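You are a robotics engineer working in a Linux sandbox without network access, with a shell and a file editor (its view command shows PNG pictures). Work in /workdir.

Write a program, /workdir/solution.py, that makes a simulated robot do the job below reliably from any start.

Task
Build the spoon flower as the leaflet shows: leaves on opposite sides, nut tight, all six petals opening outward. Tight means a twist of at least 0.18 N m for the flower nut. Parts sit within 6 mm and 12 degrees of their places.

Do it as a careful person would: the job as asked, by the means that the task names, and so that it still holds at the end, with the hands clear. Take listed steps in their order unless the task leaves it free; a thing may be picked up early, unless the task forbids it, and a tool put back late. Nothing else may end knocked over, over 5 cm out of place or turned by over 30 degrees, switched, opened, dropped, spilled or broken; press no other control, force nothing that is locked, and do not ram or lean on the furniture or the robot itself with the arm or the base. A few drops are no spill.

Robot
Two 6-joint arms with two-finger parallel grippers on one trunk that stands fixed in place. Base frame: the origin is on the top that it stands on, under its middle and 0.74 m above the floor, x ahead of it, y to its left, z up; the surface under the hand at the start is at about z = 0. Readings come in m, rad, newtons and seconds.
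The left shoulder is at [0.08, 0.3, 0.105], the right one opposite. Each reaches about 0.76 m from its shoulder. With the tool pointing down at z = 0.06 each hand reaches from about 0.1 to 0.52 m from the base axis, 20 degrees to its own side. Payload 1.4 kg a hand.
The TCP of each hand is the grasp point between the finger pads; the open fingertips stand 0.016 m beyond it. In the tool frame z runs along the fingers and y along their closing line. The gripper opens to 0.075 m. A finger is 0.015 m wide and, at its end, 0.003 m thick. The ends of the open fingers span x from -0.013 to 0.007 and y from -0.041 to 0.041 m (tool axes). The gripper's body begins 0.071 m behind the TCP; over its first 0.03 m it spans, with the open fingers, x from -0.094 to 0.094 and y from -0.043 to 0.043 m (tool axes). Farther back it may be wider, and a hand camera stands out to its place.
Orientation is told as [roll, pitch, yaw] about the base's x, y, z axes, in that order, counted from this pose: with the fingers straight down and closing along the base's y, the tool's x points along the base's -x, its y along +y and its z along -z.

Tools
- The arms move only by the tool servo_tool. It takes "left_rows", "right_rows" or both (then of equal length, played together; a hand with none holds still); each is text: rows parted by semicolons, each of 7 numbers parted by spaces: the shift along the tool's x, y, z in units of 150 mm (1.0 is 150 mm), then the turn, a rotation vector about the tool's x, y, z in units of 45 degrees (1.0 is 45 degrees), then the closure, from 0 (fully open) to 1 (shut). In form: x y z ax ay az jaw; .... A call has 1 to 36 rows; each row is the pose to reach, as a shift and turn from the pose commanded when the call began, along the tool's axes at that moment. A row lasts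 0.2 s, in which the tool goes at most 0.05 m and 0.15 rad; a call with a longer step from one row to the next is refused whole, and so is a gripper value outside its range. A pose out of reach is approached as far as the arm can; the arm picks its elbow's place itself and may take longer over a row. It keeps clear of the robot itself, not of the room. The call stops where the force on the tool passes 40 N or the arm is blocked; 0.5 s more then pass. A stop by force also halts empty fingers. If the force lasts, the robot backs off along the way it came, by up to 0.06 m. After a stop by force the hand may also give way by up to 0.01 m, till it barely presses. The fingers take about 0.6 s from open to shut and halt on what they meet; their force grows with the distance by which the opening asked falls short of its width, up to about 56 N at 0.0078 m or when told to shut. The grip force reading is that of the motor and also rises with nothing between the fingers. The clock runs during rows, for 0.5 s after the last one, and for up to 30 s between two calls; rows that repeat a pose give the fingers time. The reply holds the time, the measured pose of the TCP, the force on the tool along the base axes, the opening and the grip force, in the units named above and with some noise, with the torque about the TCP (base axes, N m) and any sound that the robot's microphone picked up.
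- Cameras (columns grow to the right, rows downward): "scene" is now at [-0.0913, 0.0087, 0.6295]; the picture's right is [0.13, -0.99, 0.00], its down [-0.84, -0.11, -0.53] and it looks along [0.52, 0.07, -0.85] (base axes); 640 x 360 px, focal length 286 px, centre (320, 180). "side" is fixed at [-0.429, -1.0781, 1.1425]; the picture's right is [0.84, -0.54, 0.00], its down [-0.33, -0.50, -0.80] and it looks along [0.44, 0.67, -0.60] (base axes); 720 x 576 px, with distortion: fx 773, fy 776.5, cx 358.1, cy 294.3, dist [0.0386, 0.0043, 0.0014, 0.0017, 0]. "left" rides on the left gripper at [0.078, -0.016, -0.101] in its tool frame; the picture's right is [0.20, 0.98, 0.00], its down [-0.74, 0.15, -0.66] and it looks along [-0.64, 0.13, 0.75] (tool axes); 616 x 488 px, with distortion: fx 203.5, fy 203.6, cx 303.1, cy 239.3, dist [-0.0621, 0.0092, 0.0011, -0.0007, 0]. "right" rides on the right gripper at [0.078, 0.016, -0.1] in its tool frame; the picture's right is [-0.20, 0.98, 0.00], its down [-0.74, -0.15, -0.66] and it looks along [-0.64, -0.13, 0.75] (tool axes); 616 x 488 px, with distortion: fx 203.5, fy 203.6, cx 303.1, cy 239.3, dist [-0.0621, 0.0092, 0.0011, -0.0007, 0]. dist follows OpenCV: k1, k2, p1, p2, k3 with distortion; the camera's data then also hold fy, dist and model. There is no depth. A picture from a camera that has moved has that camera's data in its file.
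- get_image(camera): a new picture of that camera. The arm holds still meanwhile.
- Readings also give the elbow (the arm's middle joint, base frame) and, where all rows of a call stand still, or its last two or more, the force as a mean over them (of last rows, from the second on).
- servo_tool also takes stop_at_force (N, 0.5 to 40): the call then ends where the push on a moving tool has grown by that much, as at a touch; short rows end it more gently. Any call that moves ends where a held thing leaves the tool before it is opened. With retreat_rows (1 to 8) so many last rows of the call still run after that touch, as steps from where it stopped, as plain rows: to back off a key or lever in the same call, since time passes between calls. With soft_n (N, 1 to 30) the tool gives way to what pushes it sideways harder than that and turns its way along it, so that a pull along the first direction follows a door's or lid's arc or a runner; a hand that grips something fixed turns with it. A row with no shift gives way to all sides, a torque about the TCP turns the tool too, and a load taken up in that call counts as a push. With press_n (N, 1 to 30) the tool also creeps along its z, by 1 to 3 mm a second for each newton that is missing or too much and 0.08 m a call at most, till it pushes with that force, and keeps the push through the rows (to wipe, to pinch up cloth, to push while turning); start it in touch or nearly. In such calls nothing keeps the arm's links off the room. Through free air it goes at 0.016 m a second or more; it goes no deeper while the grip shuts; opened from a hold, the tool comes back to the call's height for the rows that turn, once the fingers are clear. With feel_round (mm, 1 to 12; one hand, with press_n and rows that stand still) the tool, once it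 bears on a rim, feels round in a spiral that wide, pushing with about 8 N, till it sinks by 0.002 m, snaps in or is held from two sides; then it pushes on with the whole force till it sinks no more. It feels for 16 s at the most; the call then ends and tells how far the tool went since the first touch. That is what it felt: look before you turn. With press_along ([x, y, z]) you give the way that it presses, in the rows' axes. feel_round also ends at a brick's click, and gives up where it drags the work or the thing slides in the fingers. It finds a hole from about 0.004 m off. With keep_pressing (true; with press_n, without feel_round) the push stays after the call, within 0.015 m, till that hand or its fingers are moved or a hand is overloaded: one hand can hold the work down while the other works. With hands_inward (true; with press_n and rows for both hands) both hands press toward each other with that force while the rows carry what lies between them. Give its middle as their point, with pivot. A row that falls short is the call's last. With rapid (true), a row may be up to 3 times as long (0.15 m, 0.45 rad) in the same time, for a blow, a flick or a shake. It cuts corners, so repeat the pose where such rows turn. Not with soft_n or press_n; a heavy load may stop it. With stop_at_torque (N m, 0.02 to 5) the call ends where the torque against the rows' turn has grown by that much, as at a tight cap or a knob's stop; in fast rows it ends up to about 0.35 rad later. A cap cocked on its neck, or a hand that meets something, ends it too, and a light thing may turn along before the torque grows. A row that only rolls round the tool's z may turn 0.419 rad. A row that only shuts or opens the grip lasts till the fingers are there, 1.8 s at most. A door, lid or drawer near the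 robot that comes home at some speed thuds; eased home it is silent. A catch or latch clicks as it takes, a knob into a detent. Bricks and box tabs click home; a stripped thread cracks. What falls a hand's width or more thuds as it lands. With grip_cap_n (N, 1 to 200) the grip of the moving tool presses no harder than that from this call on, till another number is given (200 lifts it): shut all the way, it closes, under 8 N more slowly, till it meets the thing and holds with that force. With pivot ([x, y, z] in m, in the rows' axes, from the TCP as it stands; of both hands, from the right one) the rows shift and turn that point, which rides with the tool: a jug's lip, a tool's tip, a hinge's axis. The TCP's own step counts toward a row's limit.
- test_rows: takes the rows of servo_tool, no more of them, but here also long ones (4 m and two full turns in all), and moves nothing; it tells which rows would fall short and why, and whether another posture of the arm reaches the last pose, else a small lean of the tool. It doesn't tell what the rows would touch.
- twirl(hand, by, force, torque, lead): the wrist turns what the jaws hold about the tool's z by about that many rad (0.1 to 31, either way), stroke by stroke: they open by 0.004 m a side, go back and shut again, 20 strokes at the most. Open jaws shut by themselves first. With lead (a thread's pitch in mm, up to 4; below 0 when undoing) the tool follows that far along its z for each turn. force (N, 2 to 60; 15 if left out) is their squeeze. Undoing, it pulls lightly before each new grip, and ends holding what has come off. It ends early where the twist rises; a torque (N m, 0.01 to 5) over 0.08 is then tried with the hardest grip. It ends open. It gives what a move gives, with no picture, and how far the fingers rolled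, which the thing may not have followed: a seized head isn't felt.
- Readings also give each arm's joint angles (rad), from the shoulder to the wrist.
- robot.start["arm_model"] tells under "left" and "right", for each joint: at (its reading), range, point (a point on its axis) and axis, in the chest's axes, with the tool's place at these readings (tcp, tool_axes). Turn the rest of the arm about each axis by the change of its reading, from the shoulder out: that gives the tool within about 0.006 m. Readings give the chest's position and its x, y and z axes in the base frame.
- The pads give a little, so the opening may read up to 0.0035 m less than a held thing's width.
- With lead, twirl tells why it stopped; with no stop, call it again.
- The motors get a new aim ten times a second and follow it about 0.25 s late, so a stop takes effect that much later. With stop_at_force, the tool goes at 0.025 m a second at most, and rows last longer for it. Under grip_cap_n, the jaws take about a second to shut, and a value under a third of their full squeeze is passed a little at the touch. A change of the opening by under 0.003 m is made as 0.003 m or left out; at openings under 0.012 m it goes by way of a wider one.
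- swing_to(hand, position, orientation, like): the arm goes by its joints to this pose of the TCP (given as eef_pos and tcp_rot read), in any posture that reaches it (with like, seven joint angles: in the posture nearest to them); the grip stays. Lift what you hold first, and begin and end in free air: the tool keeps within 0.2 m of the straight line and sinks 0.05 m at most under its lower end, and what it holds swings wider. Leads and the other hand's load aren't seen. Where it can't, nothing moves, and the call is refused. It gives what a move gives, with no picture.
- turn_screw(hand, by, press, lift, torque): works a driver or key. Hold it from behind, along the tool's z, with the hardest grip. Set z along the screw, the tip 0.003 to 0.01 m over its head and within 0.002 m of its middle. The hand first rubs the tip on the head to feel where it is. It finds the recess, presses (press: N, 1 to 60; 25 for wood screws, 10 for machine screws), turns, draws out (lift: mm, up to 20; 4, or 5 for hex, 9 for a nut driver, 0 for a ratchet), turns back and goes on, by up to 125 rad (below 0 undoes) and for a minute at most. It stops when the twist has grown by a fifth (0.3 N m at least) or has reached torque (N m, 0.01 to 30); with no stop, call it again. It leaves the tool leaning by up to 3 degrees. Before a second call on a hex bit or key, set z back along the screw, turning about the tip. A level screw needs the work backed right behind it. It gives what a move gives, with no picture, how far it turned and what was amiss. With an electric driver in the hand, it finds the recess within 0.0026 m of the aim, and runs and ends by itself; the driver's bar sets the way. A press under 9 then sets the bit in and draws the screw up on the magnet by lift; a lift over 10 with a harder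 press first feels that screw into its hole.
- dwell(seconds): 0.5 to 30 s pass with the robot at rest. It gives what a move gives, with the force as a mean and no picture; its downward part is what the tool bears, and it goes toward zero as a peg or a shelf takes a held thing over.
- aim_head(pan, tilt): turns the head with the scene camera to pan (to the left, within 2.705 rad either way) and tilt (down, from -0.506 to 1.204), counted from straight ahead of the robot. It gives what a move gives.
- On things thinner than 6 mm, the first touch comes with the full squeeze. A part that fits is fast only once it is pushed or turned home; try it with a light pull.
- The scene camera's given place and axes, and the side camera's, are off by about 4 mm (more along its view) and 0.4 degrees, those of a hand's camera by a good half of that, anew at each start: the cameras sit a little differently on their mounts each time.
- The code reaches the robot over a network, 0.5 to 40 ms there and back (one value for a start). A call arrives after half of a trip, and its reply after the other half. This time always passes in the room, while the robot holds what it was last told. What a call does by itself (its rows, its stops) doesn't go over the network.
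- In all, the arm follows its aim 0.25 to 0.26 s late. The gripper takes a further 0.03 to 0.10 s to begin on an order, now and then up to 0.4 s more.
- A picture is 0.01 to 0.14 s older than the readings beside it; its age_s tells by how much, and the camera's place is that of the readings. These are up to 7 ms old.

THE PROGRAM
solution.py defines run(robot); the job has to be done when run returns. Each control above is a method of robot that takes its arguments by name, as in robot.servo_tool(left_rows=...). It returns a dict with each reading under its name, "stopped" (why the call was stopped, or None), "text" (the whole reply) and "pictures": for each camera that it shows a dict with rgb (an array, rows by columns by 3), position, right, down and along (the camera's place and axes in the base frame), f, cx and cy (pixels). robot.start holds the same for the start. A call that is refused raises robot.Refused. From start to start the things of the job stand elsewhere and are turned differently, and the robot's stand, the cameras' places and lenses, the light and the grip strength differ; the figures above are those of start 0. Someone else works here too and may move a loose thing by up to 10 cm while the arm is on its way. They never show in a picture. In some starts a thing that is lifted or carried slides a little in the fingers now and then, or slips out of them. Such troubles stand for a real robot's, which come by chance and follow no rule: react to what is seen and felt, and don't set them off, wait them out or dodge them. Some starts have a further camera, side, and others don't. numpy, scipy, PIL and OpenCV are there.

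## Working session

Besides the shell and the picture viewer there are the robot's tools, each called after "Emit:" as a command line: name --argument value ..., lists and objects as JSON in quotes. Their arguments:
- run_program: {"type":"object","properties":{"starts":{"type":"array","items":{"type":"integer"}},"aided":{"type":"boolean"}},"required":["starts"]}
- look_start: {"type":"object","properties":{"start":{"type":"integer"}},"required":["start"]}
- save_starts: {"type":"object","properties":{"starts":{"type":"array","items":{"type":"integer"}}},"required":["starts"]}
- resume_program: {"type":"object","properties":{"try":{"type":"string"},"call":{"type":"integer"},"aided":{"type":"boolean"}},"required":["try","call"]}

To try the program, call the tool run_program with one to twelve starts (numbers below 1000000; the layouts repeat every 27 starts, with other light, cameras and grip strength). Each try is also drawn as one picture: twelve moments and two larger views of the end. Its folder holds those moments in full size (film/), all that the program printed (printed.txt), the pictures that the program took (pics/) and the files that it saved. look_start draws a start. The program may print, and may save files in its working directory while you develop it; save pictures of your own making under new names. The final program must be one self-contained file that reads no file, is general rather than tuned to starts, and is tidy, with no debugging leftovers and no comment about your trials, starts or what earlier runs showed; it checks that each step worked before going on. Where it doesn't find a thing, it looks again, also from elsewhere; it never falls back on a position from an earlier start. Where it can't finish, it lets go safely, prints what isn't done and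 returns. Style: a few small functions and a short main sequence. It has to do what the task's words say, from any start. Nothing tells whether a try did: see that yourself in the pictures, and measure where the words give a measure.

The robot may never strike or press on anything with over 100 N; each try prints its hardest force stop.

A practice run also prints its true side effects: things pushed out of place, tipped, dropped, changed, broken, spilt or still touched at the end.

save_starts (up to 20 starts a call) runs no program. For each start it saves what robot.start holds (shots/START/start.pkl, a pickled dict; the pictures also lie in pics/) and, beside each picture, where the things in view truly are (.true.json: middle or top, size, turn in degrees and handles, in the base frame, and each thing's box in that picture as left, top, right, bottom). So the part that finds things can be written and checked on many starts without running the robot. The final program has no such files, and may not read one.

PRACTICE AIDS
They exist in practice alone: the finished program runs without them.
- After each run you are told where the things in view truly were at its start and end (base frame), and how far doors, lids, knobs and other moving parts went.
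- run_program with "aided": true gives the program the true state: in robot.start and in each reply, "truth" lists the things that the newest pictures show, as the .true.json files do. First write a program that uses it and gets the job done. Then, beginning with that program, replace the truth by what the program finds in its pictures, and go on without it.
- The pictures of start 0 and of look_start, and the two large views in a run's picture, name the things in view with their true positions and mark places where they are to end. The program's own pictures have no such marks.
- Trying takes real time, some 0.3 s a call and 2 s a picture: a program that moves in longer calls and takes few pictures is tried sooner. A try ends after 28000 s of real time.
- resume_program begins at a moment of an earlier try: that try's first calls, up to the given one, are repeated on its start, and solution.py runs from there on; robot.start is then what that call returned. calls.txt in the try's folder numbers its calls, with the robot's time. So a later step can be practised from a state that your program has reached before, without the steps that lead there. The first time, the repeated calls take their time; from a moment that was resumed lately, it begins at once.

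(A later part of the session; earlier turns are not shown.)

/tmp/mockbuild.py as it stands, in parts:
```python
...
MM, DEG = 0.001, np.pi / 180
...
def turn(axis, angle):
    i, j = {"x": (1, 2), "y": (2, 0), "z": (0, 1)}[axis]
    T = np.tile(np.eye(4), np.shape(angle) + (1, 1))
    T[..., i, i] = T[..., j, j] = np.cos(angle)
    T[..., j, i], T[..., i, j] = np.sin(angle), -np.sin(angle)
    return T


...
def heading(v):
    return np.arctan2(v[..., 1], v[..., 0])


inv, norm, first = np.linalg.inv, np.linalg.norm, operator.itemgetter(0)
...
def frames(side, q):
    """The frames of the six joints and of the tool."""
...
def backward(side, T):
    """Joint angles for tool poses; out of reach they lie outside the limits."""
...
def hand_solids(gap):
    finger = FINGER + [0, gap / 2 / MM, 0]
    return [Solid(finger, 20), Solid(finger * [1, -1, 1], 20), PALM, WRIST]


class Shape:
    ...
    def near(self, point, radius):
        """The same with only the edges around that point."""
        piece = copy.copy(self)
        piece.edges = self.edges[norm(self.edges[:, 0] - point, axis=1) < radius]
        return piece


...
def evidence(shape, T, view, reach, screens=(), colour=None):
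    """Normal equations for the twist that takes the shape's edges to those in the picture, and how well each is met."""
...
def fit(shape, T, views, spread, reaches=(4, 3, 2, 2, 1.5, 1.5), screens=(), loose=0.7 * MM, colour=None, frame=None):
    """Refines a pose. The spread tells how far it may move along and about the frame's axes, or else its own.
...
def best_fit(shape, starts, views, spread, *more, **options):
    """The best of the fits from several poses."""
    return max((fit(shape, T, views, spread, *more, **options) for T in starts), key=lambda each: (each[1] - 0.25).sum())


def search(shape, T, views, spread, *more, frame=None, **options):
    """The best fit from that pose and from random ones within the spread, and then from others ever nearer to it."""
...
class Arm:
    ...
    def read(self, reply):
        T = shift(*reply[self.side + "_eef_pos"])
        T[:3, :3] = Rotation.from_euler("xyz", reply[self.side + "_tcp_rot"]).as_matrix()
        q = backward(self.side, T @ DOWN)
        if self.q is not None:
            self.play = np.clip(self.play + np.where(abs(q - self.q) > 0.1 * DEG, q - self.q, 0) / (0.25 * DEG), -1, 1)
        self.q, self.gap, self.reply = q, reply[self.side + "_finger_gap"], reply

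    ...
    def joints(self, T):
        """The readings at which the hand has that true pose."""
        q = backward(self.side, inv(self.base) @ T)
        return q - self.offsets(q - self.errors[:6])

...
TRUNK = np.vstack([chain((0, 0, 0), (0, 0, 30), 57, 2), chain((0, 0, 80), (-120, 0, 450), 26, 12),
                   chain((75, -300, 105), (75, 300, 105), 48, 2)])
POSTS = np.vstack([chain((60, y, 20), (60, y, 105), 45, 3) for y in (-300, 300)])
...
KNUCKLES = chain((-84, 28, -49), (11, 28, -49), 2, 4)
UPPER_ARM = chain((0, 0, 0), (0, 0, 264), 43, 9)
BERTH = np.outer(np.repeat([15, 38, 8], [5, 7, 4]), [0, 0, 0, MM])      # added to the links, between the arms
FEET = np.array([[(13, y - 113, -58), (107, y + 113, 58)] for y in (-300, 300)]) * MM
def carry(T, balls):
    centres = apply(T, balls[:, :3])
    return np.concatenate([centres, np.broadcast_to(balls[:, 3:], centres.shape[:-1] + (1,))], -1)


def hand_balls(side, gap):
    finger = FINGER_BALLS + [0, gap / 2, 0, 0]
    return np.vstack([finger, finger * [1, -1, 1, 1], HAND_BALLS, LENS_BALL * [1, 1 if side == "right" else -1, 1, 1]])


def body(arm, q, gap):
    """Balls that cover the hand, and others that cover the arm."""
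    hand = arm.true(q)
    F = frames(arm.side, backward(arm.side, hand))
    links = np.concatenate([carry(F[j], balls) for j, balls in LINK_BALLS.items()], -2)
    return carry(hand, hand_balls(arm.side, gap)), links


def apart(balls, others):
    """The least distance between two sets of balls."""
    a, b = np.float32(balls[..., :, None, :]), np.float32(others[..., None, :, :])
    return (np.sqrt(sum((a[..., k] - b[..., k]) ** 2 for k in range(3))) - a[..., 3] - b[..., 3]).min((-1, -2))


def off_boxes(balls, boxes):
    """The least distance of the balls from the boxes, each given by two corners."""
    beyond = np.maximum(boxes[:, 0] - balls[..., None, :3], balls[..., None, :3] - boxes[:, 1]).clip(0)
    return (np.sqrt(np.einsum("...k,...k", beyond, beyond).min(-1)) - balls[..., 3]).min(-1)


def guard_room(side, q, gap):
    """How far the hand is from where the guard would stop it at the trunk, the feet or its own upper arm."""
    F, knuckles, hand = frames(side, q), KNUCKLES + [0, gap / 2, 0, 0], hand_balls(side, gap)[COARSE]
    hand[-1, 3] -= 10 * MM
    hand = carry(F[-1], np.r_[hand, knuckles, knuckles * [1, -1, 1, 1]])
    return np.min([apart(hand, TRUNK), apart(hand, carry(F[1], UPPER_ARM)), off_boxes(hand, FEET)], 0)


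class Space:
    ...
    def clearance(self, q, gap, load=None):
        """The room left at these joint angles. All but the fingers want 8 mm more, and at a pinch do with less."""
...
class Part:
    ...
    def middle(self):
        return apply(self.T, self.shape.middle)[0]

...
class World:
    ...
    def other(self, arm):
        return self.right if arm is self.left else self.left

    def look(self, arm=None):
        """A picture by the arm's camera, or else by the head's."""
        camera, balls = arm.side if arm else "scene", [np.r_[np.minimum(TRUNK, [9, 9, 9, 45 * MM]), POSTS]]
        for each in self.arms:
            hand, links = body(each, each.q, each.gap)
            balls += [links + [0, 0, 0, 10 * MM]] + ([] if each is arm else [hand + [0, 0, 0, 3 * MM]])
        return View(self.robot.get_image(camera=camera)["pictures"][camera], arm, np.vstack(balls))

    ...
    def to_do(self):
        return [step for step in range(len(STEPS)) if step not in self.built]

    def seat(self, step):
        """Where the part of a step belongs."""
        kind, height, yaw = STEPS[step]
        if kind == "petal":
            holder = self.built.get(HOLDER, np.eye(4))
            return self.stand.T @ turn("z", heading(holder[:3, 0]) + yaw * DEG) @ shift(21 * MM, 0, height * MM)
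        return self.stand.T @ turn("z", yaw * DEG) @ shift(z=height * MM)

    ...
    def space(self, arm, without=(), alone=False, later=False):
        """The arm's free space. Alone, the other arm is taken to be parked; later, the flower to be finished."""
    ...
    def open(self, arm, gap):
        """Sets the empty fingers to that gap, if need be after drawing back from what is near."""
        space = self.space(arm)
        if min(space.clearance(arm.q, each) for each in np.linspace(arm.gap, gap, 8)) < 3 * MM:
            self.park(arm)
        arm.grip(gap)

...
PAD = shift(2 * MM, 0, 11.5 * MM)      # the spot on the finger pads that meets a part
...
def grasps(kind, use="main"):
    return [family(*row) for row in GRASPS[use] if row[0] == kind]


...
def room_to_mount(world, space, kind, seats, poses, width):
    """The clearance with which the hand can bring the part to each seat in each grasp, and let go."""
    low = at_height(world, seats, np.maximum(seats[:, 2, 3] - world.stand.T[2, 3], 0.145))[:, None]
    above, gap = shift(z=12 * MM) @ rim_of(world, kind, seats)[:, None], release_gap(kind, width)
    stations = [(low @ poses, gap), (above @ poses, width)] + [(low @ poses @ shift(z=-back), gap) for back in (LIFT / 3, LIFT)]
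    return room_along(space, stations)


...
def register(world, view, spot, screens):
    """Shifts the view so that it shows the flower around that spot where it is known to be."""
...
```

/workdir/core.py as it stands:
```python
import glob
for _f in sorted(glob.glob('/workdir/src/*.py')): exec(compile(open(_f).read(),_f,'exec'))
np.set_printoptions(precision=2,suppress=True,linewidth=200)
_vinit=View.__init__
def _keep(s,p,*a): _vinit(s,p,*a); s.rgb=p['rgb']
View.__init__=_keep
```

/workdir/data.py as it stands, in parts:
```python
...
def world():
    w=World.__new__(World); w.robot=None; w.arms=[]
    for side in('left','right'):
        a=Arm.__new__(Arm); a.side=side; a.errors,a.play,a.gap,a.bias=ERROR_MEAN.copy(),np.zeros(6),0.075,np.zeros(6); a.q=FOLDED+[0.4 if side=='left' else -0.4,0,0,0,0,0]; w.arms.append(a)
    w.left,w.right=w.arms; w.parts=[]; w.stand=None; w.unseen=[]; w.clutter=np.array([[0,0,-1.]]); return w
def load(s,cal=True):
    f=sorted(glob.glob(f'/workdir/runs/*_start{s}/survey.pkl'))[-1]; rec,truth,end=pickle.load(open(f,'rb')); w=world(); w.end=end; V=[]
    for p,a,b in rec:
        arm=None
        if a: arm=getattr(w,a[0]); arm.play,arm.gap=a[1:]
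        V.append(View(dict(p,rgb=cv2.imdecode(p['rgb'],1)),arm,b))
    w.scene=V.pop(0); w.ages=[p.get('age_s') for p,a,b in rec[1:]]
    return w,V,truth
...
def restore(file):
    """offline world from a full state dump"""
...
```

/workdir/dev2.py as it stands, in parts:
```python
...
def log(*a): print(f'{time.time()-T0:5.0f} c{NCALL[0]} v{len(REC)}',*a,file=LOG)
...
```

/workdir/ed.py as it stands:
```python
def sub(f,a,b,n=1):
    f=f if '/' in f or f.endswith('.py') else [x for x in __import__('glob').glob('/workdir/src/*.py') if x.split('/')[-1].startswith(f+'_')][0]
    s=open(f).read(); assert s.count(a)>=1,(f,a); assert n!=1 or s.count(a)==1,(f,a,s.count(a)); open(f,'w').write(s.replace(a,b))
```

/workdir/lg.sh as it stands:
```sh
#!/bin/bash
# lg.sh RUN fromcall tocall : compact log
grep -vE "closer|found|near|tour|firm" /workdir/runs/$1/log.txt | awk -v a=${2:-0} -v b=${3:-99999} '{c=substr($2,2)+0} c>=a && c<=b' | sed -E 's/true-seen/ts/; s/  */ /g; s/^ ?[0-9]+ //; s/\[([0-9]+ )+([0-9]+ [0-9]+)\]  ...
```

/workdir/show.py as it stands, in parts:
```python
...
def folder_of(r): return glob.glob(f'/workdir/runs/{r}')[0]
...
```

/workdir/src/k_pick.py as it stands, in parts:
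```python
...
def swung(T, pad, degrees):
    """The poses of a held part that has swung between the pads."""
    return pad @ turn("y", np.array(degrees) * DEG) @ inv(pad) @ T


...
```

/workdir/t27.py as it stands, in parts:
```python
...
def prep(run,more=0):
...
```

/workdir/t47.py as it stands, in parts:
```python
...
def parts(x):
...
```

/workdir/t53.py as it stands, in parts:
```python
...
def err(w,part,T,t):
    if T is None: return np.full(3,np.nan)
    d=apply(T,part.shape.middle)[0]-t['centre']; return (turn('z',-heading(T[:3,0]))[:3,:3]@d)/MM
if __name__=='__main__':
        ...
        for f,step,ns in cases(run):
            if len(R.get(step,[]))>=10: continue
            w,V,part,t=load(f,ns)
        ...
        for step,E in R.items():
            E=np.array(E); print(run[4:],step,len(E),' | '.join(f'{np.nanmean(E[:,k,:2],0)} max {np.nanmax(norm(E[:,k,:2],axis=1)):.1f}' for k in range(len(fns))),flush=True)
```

View /workdir/v/a.png

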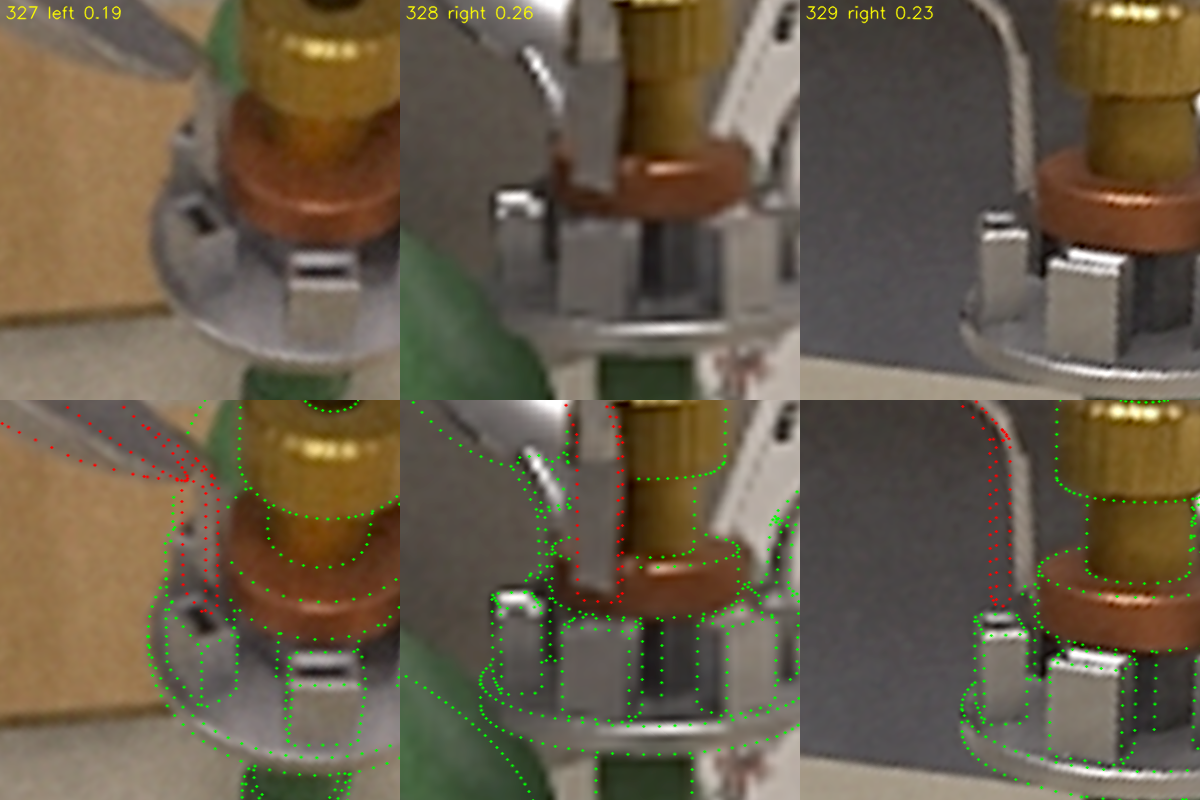

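```bash
cd /workdir; cat > variants.py <<'E'
from core import *
def front(world,part,posts):
    left,right=world.arms
    views=[world.look(left)]+[world.look(right) for p in posts]
    pad, T, hand = left.pose @ PAD, left.pose @ part.hold, (hand_solids(left.gap), left.pose)
    seen = [register(world, view, T[:3, 3], [hand, (part.shape.solids, T)]) for view in views]
    return views,pad,T,dict(screens=[hand, (world.stand.shape.solids, world.stand.T)], loose=0.25 * MM, frame=pad)
fine=(5, 4, 3, 2, 2, 1.5, 1.5)
def v1(world,part,posts):
    views,pad,T,options=front(world,part,posts)
    T,met=fit(part.shape,T,views,np.r_[[2*MM]*3,[2*DEG]*3],fine,**options)
    if met.mean()<0.55:
        spread=np.r_[4*MM,2*MM,4*MM,np.array([3,6,3])*DEG]
        slid=best_fit(part.shape, swung(T, pad, (-24, -13, -6, 0, 6, 13, 24)), views, spread, (12, 7) + fine, **options)
        T, met = slid if slid[1].mean() > met.mean() + 0.04 else (T, met)
    return fit(part.shape.near(0, 22 * MM), T, views, [MM] * 3 + [1e-4] * 3, fine[-4:], options["screens"], 0.1 * MM)[0]
def v2(world,part,posts):
    views,pad,T,options=front(world,part,posts)
    T,met=search(part.shape,T,views,np.r_[[1.2*MM]*3,[2.5*DEG]*3],fine[1:],**options)
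    return fit(part.shape.near(0, 22 * MM), T, views, [MM] * 3 + [1e-4] * 3, fine[-4:], options["screens"], 0.1 * MM)[0]
def v3(world,part,posts):
    views,pad,T,options=front(world,part,posts)
    shape=copy.copy(part.shape); tang=shape.near(0,36*MM).edges; shape.edges=np.r_[shape.edges,tang,tang]
    T,met=search(shape,T,views,np.r_[[1.2*MM]*3,[2.5*DEG]*3],fine[1:],**options)
    return fit(part.shape.near(0, 22 * MM), T, views, [MM] * 3 + [1e-4] * 3, fine[-4:], options["screens"], 0.1 * MM)[0]
E
python3 - <<'E'
from ed import *
s=open('t53.py').read()
s=s.replace("return (turn('z',-heading(T[:3,0]))[:3,:3]@d)/MM","return np.r_[(turn('z',-heading(T[:3,0]))[:2,:3]@d)/MM,np.arccos(T[2,2].clip(-1,1))/DEG-t['tilt']]")
s=s.replace("max {np.nanmax(norm(E[:,k,:2],axis=1)):.1f}'","{np.nanmax(norm(E[:,k,:2],axis=1)):.1f} t{np.nanmean(abs(E[:,k,2])):.1f}'").replace(">=10: continue",">=8: continue")
open('t53.py','w').write(s)
E
export OMP_NUM_THREADS=1 V="v1 v2 v3"; (timeout 570 python3 t53.py 057_start88 057_start101 057_start82 > /tmp/a.txt 2>&1 & timeout 570 python3 t53.py 057_start83 057_start86 057_start92 057_start95 > /tmp/b.txt 2>&1; wait); cat /tmp/a.txt /tmp/b.txt
```

```text
start88 8 6 [-0.6  0.1] 1.0 t0.5 | [-0.6 -0. ] 1.2 t2.0 | [-0.6 -0.1] 1.1 t2.2 | [-0.6 -0.1] 1.2 t2.1
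start88 9 4 [-0.4 -0.1] 1.0 t0.6 | [-0.3 -0.1] 0.7 t0.8 | [ 0.3 -0.3] 1.3 t1.5 | [ 0.5 -0.3] 2.1 t1.8
start88 10 8 [2.1 0.4] 2.9 t3.1 | [1.3 0.1] 2.7 t1.5 | [ 0.7 -0.2] 1.3 t1.1 | [ 0.6 -0.4] 1.4 t1.2
start101 8 3 [-0.2 -0. ] 0.4 t0.7 | [ 0.  -0.2] 0.3 t0.2 | [ 0.1 -0.2] 0.6 t0.3 | [ 0.1 -0.1] 0.3 t0.2
start101 9 6 [-0.   0.1] 0.4 t0.8 | [0. 0.] 0.9 t0.5 | [ 0.3 -0.3] 1.3 t1.5 | [-0.  -0.1] 0.5 t1.5
start101 10 4 [ 0.2 -0.4] 0.7 t0.7 | [ 0.2 -0.6] 1.0 t0.5 | [ 0.2 -0.7] 0.9 t0.7 | [ 0.2 -0.7] 1.0 t0.8
start101 11 8 [ 1.2 -0.1] 2.8 t2.0 | [0.7 0.1] 2.0 t1.1 | [-0.1  0.5] 2.0 t0.5 | [-0.   0.1] 2.3 t1.4
start101 12 8 [ 0.4 -1.4] 3.7 t1.3 | [ 0.6 -1.4] 3.4 t0.7 | [ 0.5 -1.2] 2.4 t0.9 | [ 0.5 -1.1] 2.4 t0.6
start101 13 4 [ 0.2 -0.1] 0.5 t0.7 | [ 0.2 -0.2] 0.5 t0.6 | [0.1 0.3] 1.0 t0.5 | [0.1 0.4] 0.9 t0.6
start82 8 6 [-0.1  0.1] 0.8 t0.7 | [-0.2  0. ] 0.9 t0.4 | [-0.2  0.1] 0.9 t0.3 | [-0.2  0.1] 0.9 t0.5
start82 9 3 [ 0.  -0.1] 0.4 t1.1 | [0.4 0.2] 1.0 t1.3 | [ 0.3 -0.2] 0.7 t1.2 | [0.3 0. ] 0.6 t1.0
start83 8 3 [0.4 0.1] 0.6 t0.6 | [0.3 0. ] 0.5 t0.4 | [ 0.1 -0. ] 0.3 t0.4 | [ 0.3 -0.2] 0.8 t0.5
start83 9 4 [-0.3  0.6] 0.8 t1.0 | [-0.   0.8] 1.9 t0.7 | [0.2 0.6] 1.5 t0.6 | [-0.1  1.2] 2.9 t0.9
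start83 10 4 [-0.1 -0.4] 0.7 t0.4 | [-0.1 -0.4] 0.8 t1.0 | [-0.1 -0.4] 0.9 t1.1 | [ 0.1 -0.5] 0.9 t1.8
start83 11 3 [-0.3  0.5] 0.8 t0.3 | [-0.1  0.4] 0.7 t0.8 | [-0.1  0.4] 0.7 t0.8 | [-0.1  0.3] 0.7 t0.9
start86 8 5 [-0.5 -0.1] 1.0 t0.7 | [-0.7 -0.3] 1.2 t0.4 | [-0.5 -0.2] 1.1 t0.2 | [-0.4 -0.1] 1.0 t0.3
start86 9 4 [ 0.4 -0.8] 1.9 t1.3 | [ 0.4 -0. ] 0.9 t0.9 | [ 0.4 -0.4] 1.2 t0.7 | [0.4 0.2] 1.4 t1.0
start86 10 4 [ 0.  -0.7] 0.9 t0.8 | [ 0.  -0.7] 1.0 t0.3 | [ 0.1 -0.6] 1.1 t0.4 | [ 0.1 -0.9] 1.4 t0.4
start86 11 3 [-0.1  0.6] 1.0 t0.5 | [-0.   0.7] 0.8 t0.3 | [-0.5  0.9] 2.0 t0.8 | [-0.5  0.3] 1.6 t1.1
start86 12 6 [-0.  -0.3] 1.1 t1.1 | [ 0.2 -0.3] 1.2 t0.8 | [ 0.2 -0.3] 1.2 t0.7 | [ 0.1 -0.1] 1.3 t0.8
start92 8 8 [ 0.6 -0.1] 1.6 t0.6 | [ 0.6 -0.3] 1.5 t0.5 | [ 0.6 -0.4] 1.4 t0.6 | [ 0.7 -0.4] 1.5 t0.6
start95 8 3 [-0.3 -0.6] 1.0 t0.7 | [-0.1 -0.6] 1.0 t0.7 | [-0.1 -0.5] 1.0 t0.7 | [-0.1 -0.6] 1.2 t0.4
start95 9 3 [-0.1 -0.1] 0.6 t0.8 | [-0.2 -0.1] 0.7 t0.5 | [-0.2 -0.1] 0.7 t0.6 | [-0.2  0. ] 0.6 t0.6
start95 10 4 [ 0.3 -0.1] 0.7 t0.6 | [ 0.4 -0.2] 0.9 t0.5 | [ 0.5 -0.4] 1.2 t1.4 | [ 0.4 -0.3] 1.0 t1.2
start95 11 4 [-0.6 -0.5] 1.1 t0.6 | [-0.4 -0.7] 1.3 t0.6 | [-0.1 -1.3] 3.7 t1.1 | [-0.2 -1. ] 2.8 t0.6
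```

```bash
cd /workdir; cat > t54.py <<'E'
"""room to mount the petals left: t54.py DUMP"""
from data import *
import sys
w=restore(sys.argv[1]); print(w.stand.T[:3,3],{k:(round(heading((w.stand.T@T)[:3,0])/DEG),round(np.arccos(T[2,2].clip(-1,1))/DEG)) for k,T in w.built.items() if k>4})
sp=w.space(w.left,alone=True)
for step in w.to_do():
    seats=w.seat(step)[None]; print(step,round(heading(seats[0][:3,0])/DEG))
    for g in grasps('petal'):
        r=room_to_mount(w,sp,'petal',seats,g.poses,g.width)[0]; o=np.argsort(-r)[:4]
        print('  ',g.width,(r[o]/MM).round(1),[round(np.arccos(-g.poses[i][2,2])/DEG) for i in o],(w.left.joints(seats[0]@g.poses[o[0]])/DEG).round(), (r>1.5*MM).sum())
print([(p.kind,p.middle.round(3)) for p in w.parts[3:]])
E
export OMP_NUM_THREADS=1; python3 t54.py runs/057_start83/fail1519.pkl
```

```text
[0.36 0.29 0.  ] {6: (-56, 0), 7: (-94, 0), 5: (-155, 0), 8: (-155, 4), 9: (-29, 4), 10: (87, 3), 11: (-95, 4)}
12 25
   0.036000000000000004 [1.5 1.2 0.9 0.6] [28, 32, 36, 40] [ -1.   4.  80.  72. -11. -25.] 0
   0.007 [-1000. -1000. -1000. -1000.] [45, 43, 41, 40] [ 22.  58.  14. 149.  26. -95.] 0
13 145
   0.036000000000000004 [4.4 4.4 4.4 4.4] [60, 52, 56, 48] [ 30. -26. 117.  55.  52.  45.] 11
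   0.007 [8.8 6.9 5.6 4.7] [45, 43, 72, 41] [ 24. -32. 116.  55.  17. -48.] 8
[('petal', array([0.18, 0.35, 0.  ])), ('petal', array([0.49, 0.36, 0.01]))]
```

```bash
cd /workdir; python3 - <<'E'
from data import *
np.set_printoptions(precision=1,suppress=True,linewidth=200)
for run,c,fl in ('86',265,266),('86',1905,1906),('83',426,429),('83',428,429):
    a,r,cmd=pickle.load(open(f'runs/057_start{run}/stop{c}.pkl','rb')); print(run,c,[v[:330] for k,v in r.items() if 'reach' in k])
    w=restore(f'runs/057_start{run}/fail{fl}.pkl'); side=[k for k in a if 'rows' in k][0][:-5]; arm=getattr(w,side)
    q=backward(side,cmd[side=='right']); print('  cmd',q/DEG,'guard',guard_room(side,q,arm.gap)/MM,'clear',w.space(arm,w.parts[3:]).clearance(q,arm.gap)/MM)
    F=frames(side,q); kn=KNUCKLES+[0,arm.gap/2,0,0]; h=carry(F[-1],np.r_[hand_balls(side,arm.gap),kn,kn*[1,-1,1,1]]); hb,lk=body(arm,q,arm.gap)
    print('  hand-trunk %.1f feet %.1f upper %.1f links-trunk %.1f links-feet %.1f posts %.1f'%tuple(x/MM for x in(apart(h,TRUNK),off_boxes(h,FEET),apart(h,carry(F[1],UPPER_ARM)),apart(lk[5:],TRUNK),off_boxes(lk[5:],FEET),apart(h,POSTS))),F[-1][:3,3]/MM,F[-1][:3,2],arm.gap)
    o=w.other(arm); ho,lo=body(o,o.q,o.gap); print('  hand-hand %.1f hand-links %.1f links-hand %.1f links-links %.1f'%tuple(x/MM for x in(apart(h,ho),apart(h,lo+BERTH),apart(lk+BERTH,ho),apart(lk+BERTH,lo+BERTH))))
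E
```

```text
86 265 ["row 4 (row 4: the arm would meet the robot's body; short by 0.004 m and 0.035 rad)"]
  cmd [-92.1  26.7  91.   44.2  14.1  11. ] guard 16.828157007694244 clear 10.828157007694246
  hand-trunk 6.8 feet 35.0 upper 166.5 links-trunk 62.3 links-feet 122.4 posts 64.1 [  12.6 -114.8   41.1] [-0.3 -0.3 -0.9] 0.0309
  hand-hand 216.7 hand-links 45.0 links-hand 157.6 links-links 25.4
86 1905 ['row 6 (row 6: the arm would meet the other arm; short by 0.009 m and 0.035 rad)']
  cmd [ 81.   49.   42.4  77.3 -20.5  68.4] guard 21.853066980838776 clear 3.6380602121353145
  hand-trunk 18.3 feet 35.1 upper 182.6 links-trunk 80.3 links-feet 149.4 posts 20.4 [ 41.9 200.9 118.1] [-0.3  0.2 -0.9] 0.0519
  hand-hand 87.8 hand-links -2.3 links-hand 23.0 links-links 23.4
83 426 ['row 1 (row 1: the arm would meet the other arm; short by 0.01 m and 0.017 rad)']
  cmd [ 41.2  49.6  53.7 -19.  -57.  -95.4] guard 245.95583975315094 clear 15.351505398750305
  hand-trunk 340.1 feet 353.4 upper 246.0 links-trunk 177.8 links-feet 202.3 posts 356.7 [490.  230.4 302.5] [-0.1  1.   0.1] 0.075
  hand-hand 69.0 hand-links 2.7 links-hand 103.4 links-links 69.4
83 428 ['row 1 (row 1: the arm would meet the other arm; short by 0.003 m and 0.035 rad)']
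  cmd [-22.9  -3.1  94.9  78.1 -54.4 -78.2] guard 172.9356348514557 clear 13.744823083281517
  hand-trunk 216.4 feet 226.7 upper 172.9 links-trunk 170.8 links-feet 265.2 posts 232.5 [360.4 292.7 216.8] [ 0.4  0.7 -0.6] 0.0174
  hand-hand 77.6 hand-links 104.8 links-hand 23.7 links-links 70.6
```

```bash
cd /workdir; python3 - <<'E'
import re,glob,collections
R=collections.defaultdict(list)
for f in sorted(glob.glob('runs/05[0-7]*/log.txt')):
    for l in open(f):
        m=re.search(r'confirm (\d+) (True|False) \[([\d ]+)\]',l)
        if m: s=int(m[1]); R[min(s,8) if s>4 else s%2,m[2]].append(max(map(int,m[3].split())))
for k in sorted(R): print(k,sorted(R[k]))
E
./lg.sh 057_start106 760 930 | cut -c1-200; ./lg.sh 057_start95 0 360 | cut -c1-200; grep -E "found|tour|near" runs/057_start95/log.txt | head -50 | cut -c1-90 | tr '\n' ';' | sed 's/  */ /g'
```

```text
(0, 'False') [28]
(0, 'True') [61, 62, 63, 64, 66, 66, 67, 67, 68, 68, 68, 68, 69, 69, 69, 70, 71, 71, 71, 71, 71, 72, 72, 72, 72, 73, 73, 73, 74, 74, 74, 75, 76, 78, 78, 78]
(1, 'False') [20, 21]
(1, 'True') [58, 59, 60, 61, 62, 62, 62, 62, 63, 64, 64, 64, 64, 64, 64, 67, 68, 68, 68, 69, 69, 69, 70, 70]
(5, 'False') [21]
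(5, 'True') [42, 50, 54, 58, 58, 59, 60, 61, 62, 62, 64, 64, 64, 64, 65, 66, 66, 66, 67, 67, 67, 68, 68]
(6, 'False') [30]
(6, 'True') [47, 59, 62, 68, 68, 68, 68, 70, 70, 73, 74, 76]
(7, 'False') [29]
(7, 'True') [68, 69, 70, 70, 70, 71, 71, 73, 74, 74, 75, 75, 76, 76, 77, 79, 79, 80, 81, 81, 81, 81]
(8, 'False') [20, 22, 22, 24, 24, 26, 26, 27, 27, 28, 28, 30, 32]
(8, 'True') [46, 49, 49, 51, 53, 55, 56, 56, 56, 57, 57, 58, 59, 59, 60, 61, 61, 61, 62, 62, 62, 62, 63, 63, 64, 64, 64, 65, 65, 65, 65, 66, 66, 66, 66, 66, 67, 67, 67, 70, 71, 71, 72, 73, 73, 75, 75]
c762 v131 mounted 55
c762 v131 MOUNT 6 disc
c762 v131 better place right 1
c762 v131 take right disc [ 516.44 -215.96 4.13] tilt 4 rel 4 merit 5.0
c774 v132 closed [74 74] gap 28.5 moved [ 0.13 -0.32 0.35 0.08 -0.04 -2.08] miss [-0.49 0. 0.98]
c775 v132 STOP servo_tool stopped in row 6 (right hand): the held thing left the tool; the commanded pose is now the measured one {'left_contact_force': [-0.4, 
c776 v132 FAILED in take the right arm stopped in row 6 (right hand): the held thing left the tool; the commanded pose is now the measured one ['take', '_ghook'
c845 v155 fixtures 18
c903 v174 SURVEY stand [358.22 94.38 0.15] yaw -92 pe73/0/0 pe71/0/0 pe66/1/0 pe65/1/0 pe64/1/-0 pe63/0/0 di78/1/0 nu68/1/0 213
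c909 v176 MOUNT 7 nut
c909 v176 take left nut [460.43 93.77 12.77] tilt 30 rel 30 merit 12.0
c925 v177 closed [86 86] gap 25.1 moved [ 0. -0.04 0.17 0.16 0.22 3.22] miss [1.29 0. 1.12]
c929 v177 enter [-33.01 5.93 74.82 69.31 3.12 4.21]
c78 v26 fixtures 100
c350 v103 SURVEY stand [358.8 45.28 0.33] yaw -90 ho47/2/0 pe71/1/1 pe58/2/0 pe52/1/0 pe46/1/2 le73/0/-0 le67/1/-0 sl62/2/0 sl62/1/0 sl53/1/0 di47/1/0 nu66/1/0 
c350 v103 MISSING petal 1
c350 v103 MOUNT 0 sleeve
c350 v103 take left sleeve [ 283.19 -259.81 28.29] tilt 45 rel 45 merit 11.6
 5.3 5.3 5.6 7.3 2.4 6.1 5.9 6. 5.6 6.2 -0.8 6.1 4.9 4.4 3.2]
 68 c78 v26 tour 23 62; 244 c111 v37 tour 11 38; 330 c118 v39 near holder 0.47 err 3; 330 c118 v39 found holder 8 [0.47] 71; 499 c124 v41 near petal 0.46 err 3; 524 c132 v43 near petal 0.58 err 2; 549 c139 v45 near petal 0.52 err 2; 580 c148 v47 near petal 0.41 err 1; 605 c155 v49 near petal 0.4 err 6; 631 c160 v51 near petal 0.33 err 505; 645 c165 v53 near petal 0.23 err 217; 645 c165 v53 found petal 18 [0.71 0.58 0.52 0.46] 314; 664 c165 v53 found leaf 10 [0.73 0.67] 18; 707 c176 v55 near sleeve 0.53 err 2; 707 c176 v55 found sleeve 12 [0.62 0.62 0.53] 42; 721 c184 v57 near disc 0.47 err 2; 721 c184 v57 found disc 8 [0.47] 14; 724 c184 v57 found nut 8 [0.66] 2; 865 c191 v59 near petal 0.4 err 3; 879 c197 v61 near petal 0.45 err 6; 896 c207 v63 near petal 0.17 err 86; 915 c215 v65 near petal 0.17 err 444; 915 c215 v65 found petal 114 [0.71 0.58 0.52 0.46 0.45] 191; 971 c255 v76 tour 11 56; 1019 c264 v78 near petal 0.35 err 6; 1019 c264 v78 found petal 24 [0.71 0.58 0.52 0.46 0.45] 44; 1188 c273 v80 near petal 0.4 err 4; 1202 c279 v82 near petal 0.34 err 230; 1202 c279 v82 found petal 141 [0.71 0.58 0.52 0.46 0.45] 183; 1241 c315 v93 tour 11 39; 1286 c322 v95 near petal 0.28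 err 515; 1286 c322 v95 found petal 30 [0.71 0.58 0.52 0.46 0.45] 40; 1432 c329 v97 near petal 0.39 err 6; 1443 c337 v99 near petal 0.28 err 250; 1443 c337 v99 found petal 149 [0.71 0.58 0.52 0.46 0.45] 157; 2765 c1456 v236 tour 23 64; 2889 c1534 v259 tour 23 86; 2974 c1572 v270 tour 11 48; 3034 c1578 v272 near petal 0.6 err 2; 3034 c1578 v272 found petal 16 [0.76 0.67 0.67 0.65 0.6 ] 56; 3774 c2045 v362 tour 23 68;
```

```bash
cd /workdir; cat > t55.py <<'E'
"""first calibration versus the final one"""
from t27 import *
for run in sys.argv[1:]:
    w,V=prep(run); S=pickle.load(open(folder_of(run)+'/survey0.pkl','rb'))
    sc=lambda p,VV:np.concatenate([evidence(p.shape,p.T,v,2)[2] for v in VV]).mean()
    print(run,[[round(sc(p,[v for v in VV if v.arm is a]),2) for p in w.parts] for VV in (w.first,V[len(w.first):]) for a in w.arms])
    for a,e in zip(w.arms,S['errors']):
        print('  ',a.side,(a.errors[:6]/DEG).round(1),((e-a.errors)[:6]/DEG).round(1),((e-a.errors)[13:16]/MM).round(1),((e-a.errors)[19:22]/MM).round(1))
    print('  ',[((p.T-q.T)[:3,3]/MM).round(1) for p,q in zip(w.parts,w.final)])
E
export OMP_NUM_THREADS=1; (timeout 500 python3 t55.py 057_start95 057_start82 > /tmp/a.txt 2>&1 & timeout 500 python3 t55.py 057_start106 057_start92 > /tmp/b.txt 2>&1; wait); cat /tmp/a.txt /tmp/b.txt | sed 's/np.float64//g'
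```

```text
057_start95 [[(0.54), (0.66), (0.61)], [(0.65), (0.66), (0.57)], [(0.18), (0.22), (0.21)], [(0.24), (0.46), (0.23)]]
   left [ 0.1  0.3  2.2 -8.1  2.6 -2.1] [-0.   0.1 -2.9  3.3  0.1  1.3] [  0.6  -0.  -16.5] [-3.7  0.8 -0.9]
   right [-0.1 -0.8 -1.2  1.6 -0.2 -3.1] [ 0.   0.2  0.7 -0.6  0.1 -0.1] [-0.6  0.2  3.7] [-0.7 -0.7 -0.1]
   [array([ 0.9, -0. , -0.6]), array([-0.1,  0.1,  0.1]), array([-0.8,  0.2,  0.3])]
057_start82 [[(0.67), (0.7), (0.61)], [(0.55), (0.69), (0.55)], [(0.49), (0.43), (0.39)], [(0.5), (0.53), (0.41)]]
   left [ 0.1  0.5 -1.3 -1.   0.7  4.9] [-0.  -0.2  0.7 -0.4 -0.1 -0. ] [0.9 0.2 0.2] [-0.6  1.5 -0.8]
   right [-0.1  0.2 -0.5 -0.8 -2.6 -0.2] [ 0.   0.2 -0.3  0.3 -0.  -0. ] [0.5 0.6 0.1] [-0.1  0.3  1.5]
   [array([-0. , -0.1,  0.1]), array([-0.4, -0.3, -0. ]), array([-0.4, -0.1,  0. ])]
057_start106 [[(0.68), (0.72), (0.69)], [(0.61), (0.66), (0.65)], [(0.23), (0.28), (0.22)], [(0.31), (0.59), (0.51)]]
   left [-0.1  0.5 -1.   0.8 -1.6 -2.5] [-0.  -0.1  0.2 -0.1 -0.1 -0.1] [-0.5  0.5  0.8] [-0.1 -0.1 -0.1]
   right [ 0.1  0.4 -0.   1.5  0.5  0.7] [-0.   0.1 -0.3  0.2  0.   0. ] [-0.6 -0.3 -0.5] [-0.1  0.4 -0. ]
   [array([ 0.2,  0.4, -0.3]), array([-0.1,  0.4, -0. ]), array([-0.4,  0.2,  0.2])]
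057_start92 [[(0.66), (0.73), (0.65)], [(0.67), (0.7), (0.59)], [(0.44), (0.59), (0.46)], [(0.51), (0.54), (0.41)]]
   left [-0.1  0.4 -0.8 -0.6 -2.1 -0.2] [ 0.  -0.1  0.2 -0.   0.1  0.3] [ 0.6  0.3 -0.6] [-0.3  0.4 -0.4]
   right [0.1 0.4 0.7 3.1 0.9 2. ] [-0.   0.2 -0.8  0.7  0.  -0.2] [-0.8 -0.6 -2.1] [-0.1  0.7  0.4]
   [array([ 0.2, -0.1, -0. ]), array([-0.1, -0.2,  0.1]), array([-0.1, -0.1, -0. ])]
```

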